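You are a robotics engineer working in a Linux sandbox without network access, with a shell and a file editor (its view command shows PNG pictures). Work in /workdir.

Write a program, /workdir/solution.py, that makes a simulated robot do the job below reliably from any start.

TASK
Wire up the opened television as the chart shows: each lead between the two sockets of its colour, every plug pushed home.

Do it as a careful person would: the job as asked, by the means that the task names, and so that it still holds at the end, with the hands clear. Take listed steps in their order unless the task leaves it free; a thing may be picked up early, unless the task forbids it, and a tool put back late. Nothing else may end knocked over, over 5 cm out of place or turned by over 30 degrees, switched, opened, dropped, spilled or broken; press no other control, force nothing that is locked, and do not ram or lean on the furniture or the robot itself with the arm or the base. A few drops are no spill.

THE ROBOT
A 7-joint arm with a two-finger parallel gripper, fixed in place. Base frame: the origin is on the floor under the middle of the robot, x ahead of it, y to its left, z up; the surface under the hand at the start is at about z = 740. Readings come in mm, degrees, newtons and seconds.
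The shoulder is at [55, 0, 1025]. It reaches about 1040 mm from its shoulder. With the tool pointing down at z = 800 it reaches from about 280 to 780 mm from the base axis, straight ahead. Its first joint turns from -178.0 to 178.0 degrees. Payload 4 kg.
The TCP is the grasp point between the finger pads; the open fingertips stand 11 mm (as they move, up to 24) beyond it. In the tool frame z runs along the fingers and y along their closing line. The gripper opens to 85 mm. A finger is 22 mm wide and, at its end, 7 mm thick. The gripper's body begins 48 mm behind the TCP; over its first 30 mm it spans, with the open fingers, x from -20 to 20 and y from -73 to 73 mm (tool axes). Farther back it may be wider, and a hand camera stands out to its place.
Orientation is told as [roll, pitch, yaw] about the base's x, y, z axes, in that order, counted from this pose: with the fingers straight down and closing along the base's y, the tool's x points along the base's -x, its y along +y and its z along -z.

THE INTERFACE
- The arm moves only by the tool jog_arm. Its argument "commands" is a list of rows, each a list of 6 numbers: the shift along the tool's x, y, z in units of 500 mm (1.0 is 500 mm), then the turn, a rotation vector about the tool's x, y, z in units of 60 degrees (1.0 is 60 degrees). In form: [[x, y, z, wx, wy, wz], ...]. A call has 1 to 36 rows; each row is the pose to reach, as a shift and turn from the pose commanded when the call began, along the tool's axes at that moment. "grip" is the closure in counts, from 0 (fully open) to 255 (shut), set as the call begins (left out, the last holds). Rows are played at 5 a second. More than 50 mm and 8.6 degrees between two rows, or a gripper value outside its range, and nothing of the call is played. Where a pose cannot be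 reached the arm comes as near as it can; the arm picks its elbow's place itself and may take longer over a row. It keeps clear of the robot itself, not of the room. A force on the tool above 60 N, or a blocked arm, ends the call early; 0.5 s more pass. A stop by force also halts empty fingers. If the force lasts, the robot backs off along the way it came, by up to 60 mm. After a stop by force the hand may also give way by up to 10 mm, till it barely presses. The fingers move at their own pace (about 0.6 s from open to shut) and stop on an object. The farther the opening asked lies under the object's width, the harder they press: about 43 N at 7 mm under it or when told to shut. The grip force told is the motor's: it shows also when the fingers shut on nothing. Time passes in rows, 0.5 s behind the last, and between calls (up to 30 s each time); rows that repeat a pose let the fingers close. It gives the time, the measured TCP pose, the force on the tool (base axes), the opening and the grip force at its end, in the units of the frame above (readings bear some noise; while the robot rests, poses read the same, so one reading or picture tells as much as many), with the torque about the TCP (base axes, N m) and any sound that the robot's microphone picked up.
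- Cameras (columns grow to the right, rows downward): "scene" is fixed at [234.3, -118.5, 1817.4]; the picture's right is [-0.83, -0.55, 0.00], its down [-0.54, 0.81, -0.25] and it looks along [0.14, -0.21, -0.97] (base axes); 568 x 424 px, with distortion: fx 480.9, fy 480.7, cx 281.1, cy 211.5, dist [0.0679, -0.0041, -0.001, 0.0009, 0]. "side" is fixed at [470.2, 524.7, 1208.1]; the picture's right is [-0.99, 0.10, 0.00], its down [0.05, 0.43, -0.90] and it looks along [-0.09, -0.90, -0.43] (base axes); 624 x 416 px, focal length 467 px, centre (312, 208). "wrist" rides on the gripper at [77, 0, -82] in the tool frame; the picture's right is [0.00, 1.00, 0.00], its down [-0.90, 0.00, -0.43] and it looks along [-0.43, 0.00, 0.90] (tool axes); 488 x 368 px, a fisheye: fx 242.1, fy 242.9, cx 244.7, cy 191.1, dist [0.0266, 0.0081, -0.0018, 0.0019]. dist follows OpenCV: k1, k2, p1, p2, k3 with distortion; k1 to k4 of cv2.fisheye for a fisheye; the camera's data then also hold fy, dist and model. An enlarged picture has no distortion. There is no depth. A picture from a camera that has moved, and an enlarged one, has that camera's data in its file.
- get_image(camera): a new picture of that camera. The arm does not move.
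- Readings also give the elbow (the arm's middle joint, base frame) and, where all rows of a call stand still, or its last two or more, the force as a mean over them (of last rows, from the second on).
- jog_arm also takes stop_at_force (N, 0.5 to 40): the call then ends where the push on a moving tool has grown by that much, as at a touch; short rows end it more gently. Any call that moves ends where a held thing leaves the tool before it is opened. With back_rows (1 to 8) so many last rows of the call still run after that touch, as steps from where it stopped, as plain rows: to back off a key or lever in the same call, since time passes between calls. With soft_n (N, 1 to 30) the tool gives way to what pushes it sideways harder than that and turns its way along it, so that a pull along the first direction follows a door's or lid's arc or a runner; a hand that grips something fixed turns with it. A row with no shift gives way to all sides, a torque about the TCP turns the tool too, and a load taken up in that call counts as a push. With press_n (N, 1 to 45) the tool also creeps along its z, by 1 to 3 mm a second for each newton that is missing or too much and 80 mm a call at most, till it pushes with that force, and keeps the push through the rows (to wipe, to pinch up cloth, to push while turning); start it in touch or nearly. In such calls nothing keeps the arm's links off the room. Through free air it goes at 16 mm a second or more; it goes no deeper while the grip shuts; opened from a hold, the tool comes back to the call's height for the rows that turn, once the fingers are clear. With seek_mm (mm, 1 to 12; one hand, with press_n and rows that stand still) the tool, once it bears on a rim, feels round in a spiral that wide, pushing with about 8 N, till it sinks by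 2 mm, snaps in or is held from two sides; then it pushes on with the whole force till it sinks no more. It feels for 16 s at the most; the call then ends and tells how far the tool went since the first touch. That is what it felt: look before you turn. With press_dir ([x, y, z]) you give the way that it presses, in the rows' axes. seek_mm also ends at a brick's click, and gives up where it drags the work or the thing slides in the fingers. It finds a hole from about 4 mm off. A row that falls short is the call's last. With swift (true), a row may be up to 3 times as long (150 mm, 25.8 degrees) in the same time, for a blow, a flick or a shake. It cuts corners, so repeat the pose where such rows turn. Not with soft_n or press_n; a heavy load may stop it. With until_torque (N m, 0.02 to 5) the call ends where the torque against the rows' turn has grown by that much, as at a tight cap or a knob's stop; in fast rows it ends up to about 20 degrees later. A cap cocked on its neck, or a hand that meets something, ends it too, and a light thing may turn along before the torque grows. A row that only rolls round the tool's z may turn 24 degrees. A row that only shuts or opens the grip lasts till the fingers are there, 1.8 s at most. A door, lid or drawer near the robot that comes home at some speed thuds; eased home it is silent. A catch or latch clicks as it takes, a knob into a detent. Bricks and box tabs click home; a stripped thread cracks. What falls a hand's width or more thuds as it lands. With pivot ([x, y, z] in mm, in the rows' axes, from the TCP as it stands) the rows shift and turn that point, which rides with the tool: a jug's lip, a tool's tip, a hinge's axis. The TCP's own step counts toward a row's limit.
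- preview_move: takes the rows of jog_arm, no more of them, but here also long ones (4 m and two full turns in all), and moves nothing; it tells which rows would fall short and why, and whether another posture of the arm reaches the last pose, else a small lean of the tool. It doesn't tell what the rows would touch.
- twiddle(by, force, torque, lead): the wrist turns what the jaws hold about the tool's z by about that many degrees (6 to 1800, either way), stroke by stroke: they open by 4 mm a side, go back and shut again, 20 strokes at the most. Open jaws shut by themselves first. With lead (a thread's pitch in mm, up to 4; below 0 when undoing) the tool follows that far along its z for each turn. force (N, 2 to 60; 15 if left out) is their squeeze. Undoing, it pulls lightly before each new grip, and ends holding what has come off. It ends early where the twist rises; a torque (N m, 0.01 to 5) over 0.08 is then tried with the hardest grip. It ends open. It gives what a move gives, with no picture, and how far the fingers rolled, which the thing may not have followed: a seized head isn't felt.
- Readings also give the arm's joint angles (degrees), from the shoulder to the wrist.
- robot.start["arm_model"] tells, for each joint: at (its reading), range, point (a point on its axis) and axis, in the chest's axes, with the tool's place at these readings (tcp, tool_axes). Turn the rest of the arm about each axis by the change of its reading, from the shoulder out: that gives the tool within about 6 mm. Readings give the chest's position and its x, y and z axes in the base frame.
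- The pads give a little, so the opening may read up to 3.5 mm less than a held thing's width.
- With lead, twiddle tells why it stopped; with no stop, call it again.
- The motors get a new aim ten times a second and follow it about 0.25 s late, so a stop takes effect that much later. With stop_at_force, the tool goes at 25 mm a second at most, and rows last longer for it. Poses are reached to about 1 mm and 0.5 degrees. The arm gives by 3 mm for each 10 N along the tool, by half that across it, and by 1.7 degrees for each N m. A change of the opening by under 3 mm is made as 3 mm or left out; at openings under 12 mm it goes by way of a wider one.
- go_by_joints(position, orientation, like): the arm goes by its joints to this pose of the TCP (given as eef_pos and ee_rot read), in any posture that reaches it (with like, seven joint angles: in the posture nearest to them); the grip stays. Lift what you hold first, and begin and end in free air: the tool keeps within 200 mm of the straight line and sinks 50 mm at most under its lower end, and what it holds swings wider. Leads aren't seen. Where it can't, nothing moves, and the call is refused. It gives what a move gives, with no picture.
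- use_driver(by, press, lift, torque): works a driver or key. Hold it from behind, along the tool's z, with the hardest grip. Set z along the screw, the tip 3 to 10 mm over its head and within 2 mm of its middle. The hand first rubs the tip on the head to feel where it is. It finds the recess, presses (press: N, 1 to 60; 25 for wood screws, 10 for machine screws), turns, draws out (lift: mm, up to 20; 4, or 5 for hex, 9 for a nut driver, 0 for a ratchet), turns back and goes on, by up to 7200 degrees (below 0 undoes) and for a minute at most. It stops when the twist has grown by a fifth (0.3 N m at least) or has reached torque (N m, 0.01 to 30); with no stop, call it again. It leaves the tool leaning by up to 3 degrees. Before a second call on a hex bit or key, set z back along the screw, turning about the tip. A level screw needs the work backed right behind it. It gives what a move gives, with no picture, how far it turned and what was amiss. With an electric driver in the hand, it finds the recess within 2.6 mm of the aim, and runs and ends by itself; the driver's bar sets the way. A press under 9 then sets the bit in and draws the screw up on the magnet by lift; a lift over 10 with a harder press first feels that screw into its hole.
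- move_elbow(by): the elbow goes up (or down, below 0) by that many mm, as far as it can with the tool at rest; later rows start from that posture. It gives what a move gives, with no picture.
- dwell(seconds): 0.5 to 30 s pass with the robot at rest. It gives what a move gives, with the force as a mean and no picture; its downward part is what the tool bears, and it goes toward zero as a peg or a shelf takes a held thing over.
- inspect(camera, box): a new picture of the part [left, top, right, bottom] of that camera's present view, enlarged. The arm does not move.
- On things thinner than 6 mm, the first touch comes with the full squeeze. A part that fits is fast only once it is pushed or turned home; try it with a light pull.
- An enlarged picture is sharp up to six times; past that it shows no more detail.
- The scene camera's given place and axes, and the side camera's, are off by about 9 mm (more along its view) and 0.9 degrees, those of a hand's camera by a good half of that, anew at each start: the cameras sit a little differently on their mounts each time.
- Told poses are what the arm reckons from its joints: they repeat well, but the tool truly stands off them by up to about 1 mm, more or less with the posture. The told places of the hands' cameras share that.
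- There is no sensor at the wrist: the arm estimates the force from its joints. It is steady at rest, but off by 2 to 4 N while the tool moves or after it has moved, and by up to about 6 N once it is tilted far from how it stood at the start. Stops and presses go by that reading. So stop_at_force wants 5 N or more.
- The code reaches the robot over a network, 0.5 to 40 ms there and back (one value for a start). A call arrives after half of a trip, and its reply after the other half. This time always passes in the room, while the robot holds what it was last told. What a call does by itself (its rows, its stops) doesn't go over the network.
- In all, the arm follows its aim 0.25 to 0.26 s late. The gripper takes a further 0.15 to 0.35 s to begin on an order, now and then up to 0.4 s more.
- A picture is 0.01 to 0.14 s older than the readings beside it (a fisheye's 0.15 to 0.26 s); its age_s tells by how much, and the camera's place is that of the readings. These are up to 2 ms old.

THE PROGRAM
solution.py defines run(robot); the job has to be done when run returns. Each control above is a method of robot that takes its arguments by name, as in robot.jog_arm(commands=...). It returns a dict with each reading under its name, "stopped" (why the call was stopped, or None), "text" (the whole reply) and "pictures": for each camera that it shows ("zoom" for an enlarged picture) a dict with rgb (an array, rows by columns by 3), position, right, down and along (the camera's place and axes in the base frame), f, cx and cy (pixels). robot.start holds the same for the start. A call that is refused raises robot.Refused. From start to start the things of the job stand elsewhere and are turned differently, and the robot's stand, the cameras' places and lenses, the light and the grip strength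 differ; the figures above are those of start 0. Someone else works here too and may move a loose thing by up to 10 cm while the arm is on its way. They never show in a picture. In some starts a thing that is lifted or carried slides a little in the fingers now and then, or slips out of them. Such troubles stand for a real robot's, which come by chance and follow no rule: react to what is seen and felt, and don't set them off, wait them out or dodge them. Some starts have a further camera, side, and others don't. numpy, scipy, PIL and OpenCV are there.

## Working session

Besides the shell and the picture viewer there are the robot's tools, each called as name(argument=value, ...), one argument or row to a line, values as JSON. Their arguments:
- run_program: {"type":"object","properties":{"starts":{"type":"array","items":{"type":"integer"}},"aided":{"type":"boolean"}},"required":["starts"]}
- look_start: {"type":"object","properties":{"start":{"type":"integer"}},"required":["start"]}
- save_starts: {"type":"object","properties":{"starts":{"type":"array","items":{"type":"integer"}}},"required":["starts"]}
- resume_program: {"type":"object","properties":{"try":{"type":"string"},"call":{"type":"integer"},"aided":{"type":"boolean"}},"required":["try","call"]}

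Start 0 reads:
clock: 0.0
eef_pos: [65.7, -455.0, 1012.2]
ee_rot: [0.0, 0.0, 0.1]
force: [0.0, 0.0, 0.0]
ft_torque: [0.0, 0.0, 0.0]
finger_gap: 85.2
grasp_force: 0.1
joint angles: [-89.3, 21.6, 0.3, 85.8, -0.1, 72.6, -90.4]
elbow: [57.1, -155.0, 1415.9]
chest position: [-0.0, -0.0, 1024.8]
chest axes: [[1.0, 0.0004, 0.0], [-0.0004, 1.0, 0.0], [0.0, 0.0, 1.0]]
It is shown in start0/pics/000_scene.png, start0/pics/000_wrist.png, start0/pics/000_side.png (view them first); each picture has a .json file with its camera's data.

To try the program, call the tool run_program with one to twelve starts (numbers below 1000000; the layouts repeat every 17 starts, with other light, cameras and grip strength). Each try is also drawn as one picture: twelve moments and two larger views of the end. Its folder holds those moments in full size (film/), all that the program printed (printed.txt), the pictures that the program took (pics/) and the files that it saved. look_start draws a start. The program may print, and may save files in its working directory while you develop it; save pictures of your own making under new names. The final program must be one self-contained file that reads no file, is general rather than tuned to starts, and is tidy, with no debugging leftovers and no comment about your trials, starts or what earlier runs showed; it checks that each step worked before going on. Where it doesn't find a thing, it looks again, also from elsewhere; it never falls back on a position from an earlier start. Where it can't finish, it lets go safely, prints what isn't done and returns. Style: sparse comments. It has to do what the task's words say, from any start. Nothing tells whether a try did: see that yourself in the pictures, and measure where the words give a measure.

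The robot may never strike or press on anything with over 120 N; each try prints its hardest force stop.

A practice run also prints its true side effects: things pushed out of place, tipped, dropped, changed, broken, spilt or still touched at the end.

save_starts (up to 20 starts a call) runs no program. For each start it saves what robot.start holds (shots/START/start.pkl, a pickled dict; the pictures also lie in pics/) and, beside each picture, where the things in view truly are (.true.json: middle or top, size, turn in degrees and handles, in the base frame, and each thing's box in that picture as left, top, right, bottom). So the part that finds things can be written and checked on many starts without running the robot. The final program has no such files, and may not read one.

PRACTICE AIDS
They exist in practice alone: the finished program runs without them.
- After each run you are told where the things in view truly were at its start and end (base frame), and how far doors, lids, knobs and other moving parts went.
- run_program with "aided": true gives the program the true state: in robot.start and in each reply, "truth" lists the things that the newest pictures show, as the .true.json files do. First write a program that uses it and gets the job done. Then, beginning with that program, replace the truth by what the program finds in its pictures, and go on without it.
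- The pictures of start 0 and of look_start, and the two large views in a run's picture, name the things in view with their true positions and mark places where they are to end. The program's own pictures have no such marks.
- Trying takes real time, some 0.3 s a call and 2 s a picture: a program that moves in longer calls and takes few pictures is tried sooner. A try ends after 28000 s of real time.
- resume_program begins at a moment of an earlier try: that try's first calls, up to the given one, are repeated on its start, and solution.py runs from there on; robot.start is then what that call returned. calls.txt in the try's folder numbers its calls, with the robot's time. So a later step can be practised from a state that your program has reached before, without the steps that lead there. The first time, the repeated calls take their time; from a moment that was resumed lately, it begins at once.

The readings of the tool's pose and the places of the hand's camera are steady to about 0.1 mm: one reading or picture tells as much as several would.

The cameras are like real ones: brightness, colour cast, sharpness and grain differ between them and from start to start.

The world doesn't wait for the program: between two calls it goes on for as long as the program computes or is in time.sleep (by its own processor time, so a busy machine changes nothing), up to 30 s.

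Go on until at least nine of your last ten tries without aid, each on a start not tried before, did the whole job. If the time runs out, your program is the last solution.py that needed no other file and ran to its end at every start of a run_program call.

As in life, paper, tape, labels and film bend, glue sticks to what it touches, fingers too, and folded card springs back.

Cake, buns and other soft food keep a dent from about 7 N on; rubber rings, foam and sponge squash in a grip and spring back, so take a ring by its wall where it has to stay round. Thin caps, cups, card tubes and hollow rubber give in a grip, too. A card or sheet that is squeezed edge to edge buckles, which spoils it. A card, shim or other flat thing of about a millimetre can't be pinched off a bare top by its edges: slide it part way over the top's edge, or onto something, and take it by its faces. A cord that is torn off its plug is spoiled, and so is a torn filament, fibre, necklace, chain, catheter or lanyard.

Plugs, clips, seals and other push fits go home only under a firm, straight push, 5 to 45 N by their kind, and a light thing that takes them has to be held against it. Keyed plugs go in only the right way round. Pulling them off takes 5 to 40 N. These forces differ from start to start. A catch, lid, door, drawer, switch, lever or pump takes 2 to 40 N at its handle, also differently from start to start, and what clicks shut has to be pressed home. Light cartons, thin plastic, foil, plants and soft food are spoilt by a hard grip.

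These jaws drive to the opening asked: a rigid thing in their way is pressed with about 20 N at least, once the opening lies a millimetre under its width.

```bash
cd /workdir; ls -laR . | head -50; cat start0/pics/*.json; nproc; free -g; python3 -c "import cv2, numpy, scipy; print(cv2.__version__, numpy.__version__, scipy.__version__)"; pip list 2>/dev/null
```

```text
.:
total 16
drwxr-xr-x  4 agent agent 4096 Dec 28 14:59 .
drwxr-xr-x 22 root  root  4096 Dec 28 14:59 ..
drwxr-xr-x  2 agent agent 4096 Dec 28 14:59 pics
drwxr-xr-x  3 agent agent 4096 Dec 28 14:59 start0

./pics:
total 8
drwxr-xr-x 2 agent agent 4096 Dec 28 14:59 .
drwxr-xr-x 4 agent agent 4096 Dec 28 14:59 ..

./start0:
total 12
drwxr-xr-x 3 agent agent 4096 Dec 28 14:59 .
drwxr-xr-x 4 agent agent 4096 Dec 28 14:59 ..
drwxr-xr-x 2 agent agent 4096 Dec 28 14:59 pics

./start0/pics:
total 1020
drwxr-xr-x 2 agent agent   4096 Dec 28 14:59 .
drwxr-xr-x 3 agent agent   4096 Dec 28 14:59 ..
-rw-r--r-- 1 agent agent    275 Jan  1  1970 000_scene.json
-rw-r--r-- 1 agent agent 380060 Jan  1  1970 000_scene.png
-rw-r--r-- 1 agent agent    196 Jan  1  1970 000_side.json
-rw-r--r-- 1 agent agent 386062 Jan  1  1970 000_side.png
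-rw-r--r-- 1 agent agent    266 Jan  1  1970 000_wrist.json
-rw-r--r-- 1 agent agent 251918 Jan  1  1970 000_wrist.png
{"position": [234.3, -118.5, 1817.4], "right": [-0.8324, -0.5541, 0.0], "down": [-0.5367, 0.8062, -0.2491], "along": [0.138, -0.2074, -0.9685], "f": 480.9, "cx": 281.1, "cy": 211.5, "fy": 480.7, "dist": [0.0679, -0.0041, -0.001, 0.0009, 0], "model": "radial", "age_s": 0.116}{"position": [470.2, 524.7, 1208.1], "right": [-0.9945, 0.1046, 0.0], "down": [0.0452, 0.4302, -0.9016], "along": [-0.0943, -0.8966, -0.4326], "f": 467.0, "cx": 312.0, "cy": 208.0, "age_s": 0.108}{"position": [-10.5, -454.8, 1094.8], "right": [-0.001, 1.0, 0.0002], "down": [0.903, 0.0007, 0.4296], "along": [0.4296, 0.0007, -0.903], "f": 242.1, "cx": 244.7, "cy": 191.1, "fy": 242.9, "dist": [0.0266, 0.0081, -0.0018, 0.0019], "model": "fisheye", "age_s": 0.17}2
               total        used        free      shared  buff/cache   available
Mem:               3           0           3           0           0           3
Swap:              0           0           0
4.12.0 2.3.5 1.16.1
```

View /workdir/start0/pics/000_scene.png

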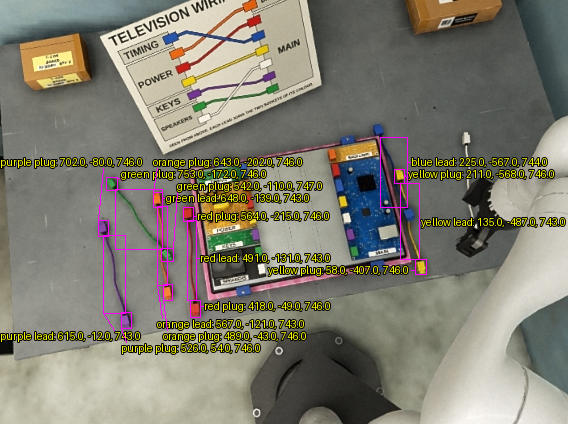

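View /workdir/start0/pics/000_wrist.png

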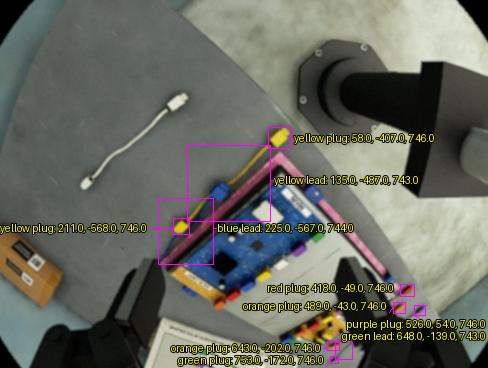

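View /workdir/start0/pics/000_side.png

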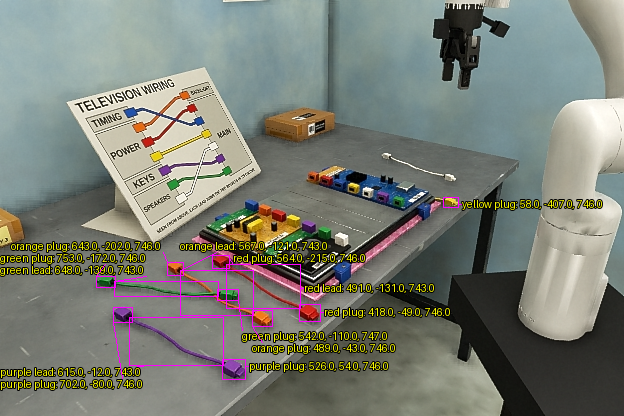

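save_starts(
  starts=[0,1,2,3,4,5,6,7,8,9,10,11,12,13,14,15,16],
)

```text
shots/0: start.pkl, pics/000_scene.true.json, pics/000_wrist.true.json, pics/000_side.true.json
shots/1: start.pkl, pics/000_scene.true.json, pics/000_wrist.true.json, pics/000_side.true.json
shots/2: start.pkl, pics/000_scene.true.json, pics/000_wrist.true.json, pics/000_side.true.json
shots/3: start.pkl, pics/000_scene.true.json, pics/000_wrist.true.json, pics/000_side.true.json
shots/4: start.pkl, pics/000_scene.true.json, pics/000_wrist.true.json, pics/000_side.true.json
shots/5: start.pkl, pics/000_scene.true.json, pics/000_wrist.true.json, pics/000_side.true.json
shots/6: start.pkl, pics/000_scene.true.json, pics/000_wrist.true.json, pics/000_side.true.json
shots/7: start.pkl, pics/000_scene.true.json, pics/000_wrist.true.json, pics/000_side.true.json
shots/8: start.pkl, pics/000_scene.true.json, pics/000_wrist.true.json, pics/000_side.true.json
shots/9: start.pkl, pics/000_scene.true.json, pics/000_wrist.true.json, pics/000_side.true.json
shots/10: start.pkl, pics/000_scene.true.json, pics/000_wrist.true.json, pics/000_side.true.json
shots/11: start.pkl, pics/000_scene.true.json, pics/000_wrist.true.json, pics/000_side.true.json
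shots/12: start.pkl, pics/000_scene.true.json, pics/000_wrist.true.json, pics/000_side.true.json
shots/13: start.pkl, pics/000_scene.true.json, pics/000_wrist.true.json, pics/000_side.true.json
shots/14: start.pkl, pics/000_scene.true.json, pics/000_wrist.true.json, pics/000_side.true.json
shots/15: start.pkl, pics/000_scene.true.json, pics/000_wrist.true.json, pics/000_side.true.json
shots/16: start.pkl, pics/000_scene.true.json, pics/000_wrist.true.json, pics/000_side.true.json
```

```bash
cd /workdir; ls -R shots/0; cat shots/0/pics/000_scene.true.json; echo; python3 -c "
import pickle
s=pickle.load(open('shots/0/start.pkl','rb'))
for k,v in s.items():
    if k=='pictures':
        for c,p in v.items(): print(c,{a:(b if a!='rgb' else b.shape) for a,b in p.items()})
    else: print(k,v)
"
```

```text
shots/0:
pics
start.pkl

shots/0/pics:
000_scene.json
000_scene.png
000_scene.true.json
000_side.json
000_side.png
000_side.true.json
000_wrist.json
000_wrist.png
000_wrist.true.json
{"time_s": 0.0, "things": [{"name": "red lead", "centre": [491.0, -131.0, 743.0], "corners": [[430.0, -62.0, 746.0], [430.0, -62.0, 746.0], [553.0, -201.0, 746.0], [553.0, -201.0, 746.0]], "top_z": 746.0, "box": [187, 220, 196, 300]}, {"name": "red plug", "centre": [418.0, -49.0, 746.0], "size": [20.0, 13.0, 27.0], "yaw": 41.0, "tilt": 90, "foot_top_z": [740.0, 753.0], "box": [190, 300, 200, 317]}, {"name": "red plug", "centre": [564.0, -215.0, 746.0], "size": [20.0, 13.0, 27.0], "yaw": -139.0, "tilt": 90, "foot_top_z": [740.0, 753.0], "box": [183, 207, 193, 221]}, {"name": "green lead", "centre": [648.0, -139.0, 743.0], "corners": [[737.0, -167.0, 746.0], [559.0, -114.0, 747.0], [559.0, -114.0, 747.0], [737.0, -167.0, 746.0]], "top_z": 747.0, "box": [115, 189, 162, 249]}, {"name": "green plug",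 "centre": [542.0, -110.0, 747.0], "size": [13.0, 13.0, 27.0], "yaw": 76.0, "tilt": 89, "foot_top_z": [740.0, 753.0], "box": [161, 248, 173, 261]}, {"name": "green plug", "centre": [753.0, -172.0, 746.0], "size": [13.0, 13.0, 27.0], "yaw": -108.0, "tilt": 90, "foot_top_z": [740.0, 753.0], "box": [106, 177, 117, 190]}, {"name": "orange lead", "centre": [567.0, -121.0, 743.0], "corners": [[502.0, -55.0, 746.0], [502.0, -55.0, 746.0], [631.0, -189.0, 746.0], [631.0, -189.0, 746.0]], "top_z": 746.0, "box": [157, 206, 167, 285]}, {"name": "orange plug", "centre": [489.0, -43.0, 746.0], "size": [16.0, 13.0, 27.0], "yaw": 47.0, "tilt": 90, "foot_top_z": [740.0, 753.0], "box": [163, 284, 172, 300]}, {"name": "orange plug", "centre": [643.0, -202.0, 746.0], "size": [16.0, 13.0, 27.0], "yaw": -136.0, "tilt": 90, "foot_top_z": [740.0, 753.0], "box": [153, 192, 162, 207]}, {"name": "purple lead", "centre": [615.0, -12.0, 743.0], "corners": [[688.0, -69.0, 746.0], [540.0, 44.0, 746.0], [540.0, 44.0, 746.0], [688.0, -69.0, 746.0]], "top_z": 746.0, "box": [103, 235, 125, 313]}, {"name": "purple plug", "centre": [526.0, 54.0, 746.0], "size": [16.0, 13.0, 27.0], "yaw": 53.0, "tilt": 90, "foot_top_z": [740.0, 753.0], "box": [121, 312, 131, 328]}, {"name": "purple plug", "centre": [702.0, -80.0, 746.0], "size": [16.0, 13.0, 27.0], "yaw": -127.0, "tilt": 90, "foot_top_z": [740.0, 753.0], "box": [98, 220, 108, 236]}, {"name": "yellow lead", "centre": [135.0, -487.0, 743.0], "corners": [[70.0, -420.0, 746.0], [70.0, -420.0, 746.0], [198.0, -555.0, 746.0], [198.0, -555.0, 746.0]], "top_z": 746.0, "box": [400, 183, 419, 259]}, {"name": "yellow plug", "centre": [58.0, -407.0, 746.0], "size": [16.0, 13.0, 27.0], "yaw": 44.0, "tilt": 90, "foot_top_z": [740.0, 753.0], "box": [415, 259, 426, 274]},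 {"name": "yellow plug", "centre": [211.0, -568.0, 746.0], "size": [16.0, 13.0, 27.0], "yaw": -136.0, "tilt": 90, "foot_top_z": [740.0, 753.0], "box": [394, 169, 404, 183]}, {"name": "blue lead", "centre": [225.0, -567.0, 744.0], "corners": [[297.0, -625.0, 746.0], [154.0, -507.0, 750.0], [154.0, -507.0, 750.0], [297.0, -625.0, 746.0]], "top_z": 750.0, "box": [380, 137, 407, 207]}]}
stopped None
text clock: 0.0
eef_pos: [65.7, -455.0, 1012.2]
ee_rot: [0.0, 0.0, 0.1]
force: [0.0, 0.0, 0.0]
ft_torque: [0.0, 0.0, 0.0]
finger_gap: 85.2
grasp_force: 0.1
joint angles: [-89.3, 21.6, 0.3, 85.8, -0.1, 72.6, -90.4]
elbow: [57.1, -155.0, 1415.9]
chest position: [-0.0, -0.0, 1024.8]
chest axes: [[1.0, 0.0004, 0.0], [-0.0004, 1.0, 0.0], [0.0, 0.0, 1.0]]
clock 0.0
eef_pos [65.7, -455.0, 1012.2]
ee_rot [0.0, 0.0, 0.1]
force [0.0, 0.0, 0.0]
ft_torque [0.0, 0.0, 0.0]
finger_gap 85.2
grasp_force 0.1
joint angles [-89.3, 21.6, 0.3, 85.8, -0.1, 72.6, -90.4]
elbow [57.1, -155.0, 1415.9]
chest position [-0.0, -0.0, 1024.8]
chest axes [[1.0, 0.0004, 0.0], [-0.0004, 1.0, 0.0], [0.0, 0.0, 1.0]]
scene {'position': array([ 234.3, -118.5, 1817.4]), 'right': array([-0.8324, -0.5541,  0.    ]), 'down': array([-0.5367,  0.8062, -0.2491]), 'along': array([ 0.138 , -0.2074, -0.9685]), 'f': 480.9, 'cx': 281.1, 'cy': 211.5, 'fy': 480.7, 'dist': array([ 0.0679, -0.0041, -0.001 ,  0.0009,  0.    ]), 'model': 'radial', 'age_s': 0.116, 'rgb': (424, 568, 3)}
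wrist {'position': array([ -10.5, -454.8, 1094.8]), 'right': array([-1.e-03,  1.e+00,  2.e-04]), 'down': array([9.030e-01, 7.000e-04, 4.296e-01]), 'along': array([ 4.296e-01,  7.000e-04, -9.030e-01]), 'f': 242.1, 'cx': 244.7, 'cy': 191.1, 'fy': 242.9, 'dist': array([ 0.0266,  0.0081, -0.0018,  0.0019]), 'model': 'fisheye', 'age_s': 0.17, 'rgb': (368, 488, 3)}
side {'position': array([ 470.2,  524.7, 1208.1]), 'right': array([-0.9945,  0.1046,  0.    ]), 'down': array([ 0.0452,  0.4302, -0.9016]), 'along': array([-0.0943, -0.8966, -0.4326]), 'f': 467.0, 'cx': 312.0, 'cy': 208.0, 'age_s': 0.108, 'rgb': (416, 624, 3)}
arm_model {'at': [-89.27, 21.64, 0.32, 85.8, -0.12, 72.57, -90.37], 'range': [[-175.0, 175.0], [-126.0, 126.0], [-175.0, 175.0], [2.0, 145.0], [-175.0, 175.0], [-117.0, 117.0], [-175.0, 175.0]], 'point': [[60.0, 0.0, -128.4], [54.6, -0.1, 0.0], [49.2, -77.7, 195.5], [56.6, -155.3, 391.1], [64.4, -354.1, 328.6], [65.2, -455.1, 296.8], [65.4, -455.1, 129.4]], 'axis': [[0.0, 0.0, 1.0], [0.9999, 0.0128, 0.0], [-0.0047, 0.3688, -0.9295], [1.0, 0.0076, -0.002], [-0.0066, 0.954, 0.2998], [1.0, 0.007, 0.0], [0.0001, -0.0003, 1.0]], 'slides': [False, False, False, False, False, False, False], 'tcp': [65.4, -455.0, -12.7], 'tool_axes': [[-1.0, -0.0006, 0.0001], [-0.0006, 1.0, 0.0003], [-0.0001, 0.0003, -1.0]]}
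```

```bash
cd /workdir; mkdir -p v; python3 -c "
import pickle, numpy as np, cv2
ims=[]
for i in range(17):
    s=pickle.load(open(f'shots/{i}/start.pkl','rb'))
    print(i,s['eef_pos'],s['ee_rot'],s['joint angles'],s['chest position'],list(s['pictures']), s['pictures']['scene']['position'], s['pictures']['scene']['rgb'].shape,s['pictures']['wrist']['rgb'].shape,s['pictures']['wrist']['f'])
    im=s['pictures']['scene']['rgb'][:,:,::-1].copy()
    im=cv2.resize(im,(568,424))
    cv2.putText(im,str(i),(5,25),0,1,(0,0,255),2)
    ims.append(im)
ims.append(ims[0]*0)
for k in range(3):
    cv2.imwrite(f'v/m{k}.png',np.vstack([np.hstack(ims[k*6+j*3:k*6+j*3+3]) for j in range(2)]))
"
```

```text
0 [65.7, -455.0, 1012.2] [0.0, 0.0, 0.1] [-89.3, 21.6, 0.3, 85.8, -0.1, 72.6, -90.4] [-0.0, -0.0, 1024.8] ['scene', 'wrist', 'side'] [ 234.3 -118.5 1817.4] (424, 568, 3) (368, 488, 3) 242.1
1 [381.9, 255.3, 1107.0] [0.1, 0.0, -0.1] [39.1, 13.3, 1.2, 80.0, -0.3, 86.7, 142.0] [-0.3, 0.2, 1024.5] ['scene', 'wrist', 'side'] [ -63.   470.2 1669.7] (424, 568, 3) (368, 488, 3) 242.1
2 [311.9, -291.6, 1093.5] [0.0, 0.0, 0.0] [-48.3, 9.9, 1.4, 86.7, -0.3, 83.4, -130.3] [-0.0, -0.1, 1024.8] ['scene', 'wrist', 'side'] [ 324.7  537.2 1471.3] (424, 568, 3) (368, 488, 3) 242.1
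3 [459.9, -7.3, 1065.7] [0.0, 0.0, -0.1] [126.0, -43.6, 80.0, 90.1, 43.2, 96.8, 136.6] [-0.0, 0.1, 1024.7] ['scene', 'wrist', 'side'] [ -92.9  766.9 1242.1] (424, 568, 3) (368, 488, 3) 242.1
4 [534.4, -69.7, 1001.0] [0.0, -0.1, 0.1] [33.4, 44.0, 81.6, 84.0, -43.5, 88.5, -133.5] [-0.1, 0.2, 1024.7] ['scene', 'wrist', 'side'] [-350.1 -441.2 1640.1] (424, 568, 3) (368, 488, 3) 242.1
5 [447.0, -109.3, 1085.1] [0.0, 0.0, 0.0] [-2.0, 12.3, 17.9, 85.6, -3.8, 82.6, -159.9] [-0.1, -0.2, 1024.7] ['scene', 'wrist', 'side'] [ 445.7  610.8 1121.9] (424, 568, 3) (368, 488, 3) 242.1
6 [412.6, 212.3, 1062.8] [0.0, 0.0, 0.0] [7.1, 17.0, -32.2, 86.1, 9.1, 79.5, 140.1] [-0.1, 0.1, 1024.8] ['scene', 'wrist', 'side'] [ -10.9 -624.9 1513. ] (424, 568, 3) (368, 488, 3) 242.1
7 [390.0, 243.4, 1109.2] [0.0, 0.0, 0.0] [31.6, 13.4, -6.2, 79.5, 1.4, 87.1, 142.3] [0.1, 0.1, 1024.9] ['scene', 'wrist', 'side'] [ 135.4 -621.3 1606.3] (424, 568, 3) (368, 488, 3) 242.1
8 [78.9, -441.3, 1005.1] [0.0, 0.0, 0.0] [-86.8, 20.2, 1.3, 89.3, -0.5, 70.6, -91.8] [0.1, 0.0, 1024.7] ['scene', 'wrist', 'side'] [ 320.9  582.  1159.7] (424, 568, 3) (368, 488, 3) 242.1
9 [157.9, -341.4, 1102.0] [0.0, 0.0, 0.0] [-73.5, 5.8, 0.9, 90.1, -0.1, 84.1, -105.6] [0.1, 0.1, 1024.6] ['scene', 'wrist', 'side'] [ 246.2 -182.  1914.9] (424, 568, 3) (368, 488, 3) 242.1
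10 [514.7, -82.7, 1002.1] [0.0, 0.1, -0.1] [19.4, 27.1, 46.3, 86.8, -20.0, 74.7, -151.0] [-0.1, 0.2, 1024.9] ['scene', 'wrist', 'side'] [-372.3 -282.7 1501.2] (424, 568, 3) (368, 488, 3) 242.1
11 [-65.7, -370.6, 1107.5] [-0.1, 0.1, 0.0] [-107.0, 10.5, 2.4, 83.4, -0.4, 86.0, -70.6] [-0.1, 0.0, 1024.7] ['scene', 'wrist', 'side'] [ 451.6  449.7 1939.6] (424, 568, 3) (368, 488, 3) 242.1
12 [269.8, -372.6, 1030.6] [0.0, 0.0, 0.1] [-60.6, 17.3, 0.3, 88.6, -0.1, 74.0, -119.0] [-0.1, 0.0, 1024.7] ['scene', 'wrist', 'side'] [ 525.   459.  1486.5] (424, 568, 3) (368, 488, 3) 242.1
13 [355.1, -298.6, 1103.8] [0.0, 0.0, 0.0] [-27.7, 14.9, 24.4, 79.5, -6.1, 86.9, -128.3] [0.1, -0.1, 1024.7] ['scene', 'wrist', 'side'] [ 294.   692.2 1116.1] (424, 568, 3) (368, 488, 3) 242.1
14 [354.4, -293.2, 1096.3] [-0.1, 0.0, 0.1] [-43.8, 14.0, 1.7, 80.9, -0.4, 85.0, -134.5] [-0.0, 0.1, 1025.0] ['scene', 'wrist', 'side'] [ 175.9 1015.8 1849.9] (424, 568, 3) (368, 488, 3) 242.1
15 [357.5, 288.9, 1021.7] [0.0, 0.1, 0.0] [40.3, 16.2, -4.8, 91.9, 1.4, 71.9, 134.6] [0.1, 0.1, 1024.8] ['scene', 'wrist', 'side'] [ 240.5  984.4 1140.2] (424, 568, 3) (368, 488, 3) 242.1
16 [285.3, -321.0, 1076.8] [0.0, 0.0, 0.0] [-53.8, 11.2, 1.6, 88.2, -0.3, 80.6, -124.5] [0.3, -0.1, 1024.7] ['scene', 'wrist', 'side'] [-336.5 -508.8 1551.1] (424, 568, 3) (368, 488, 3) 242.1
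```

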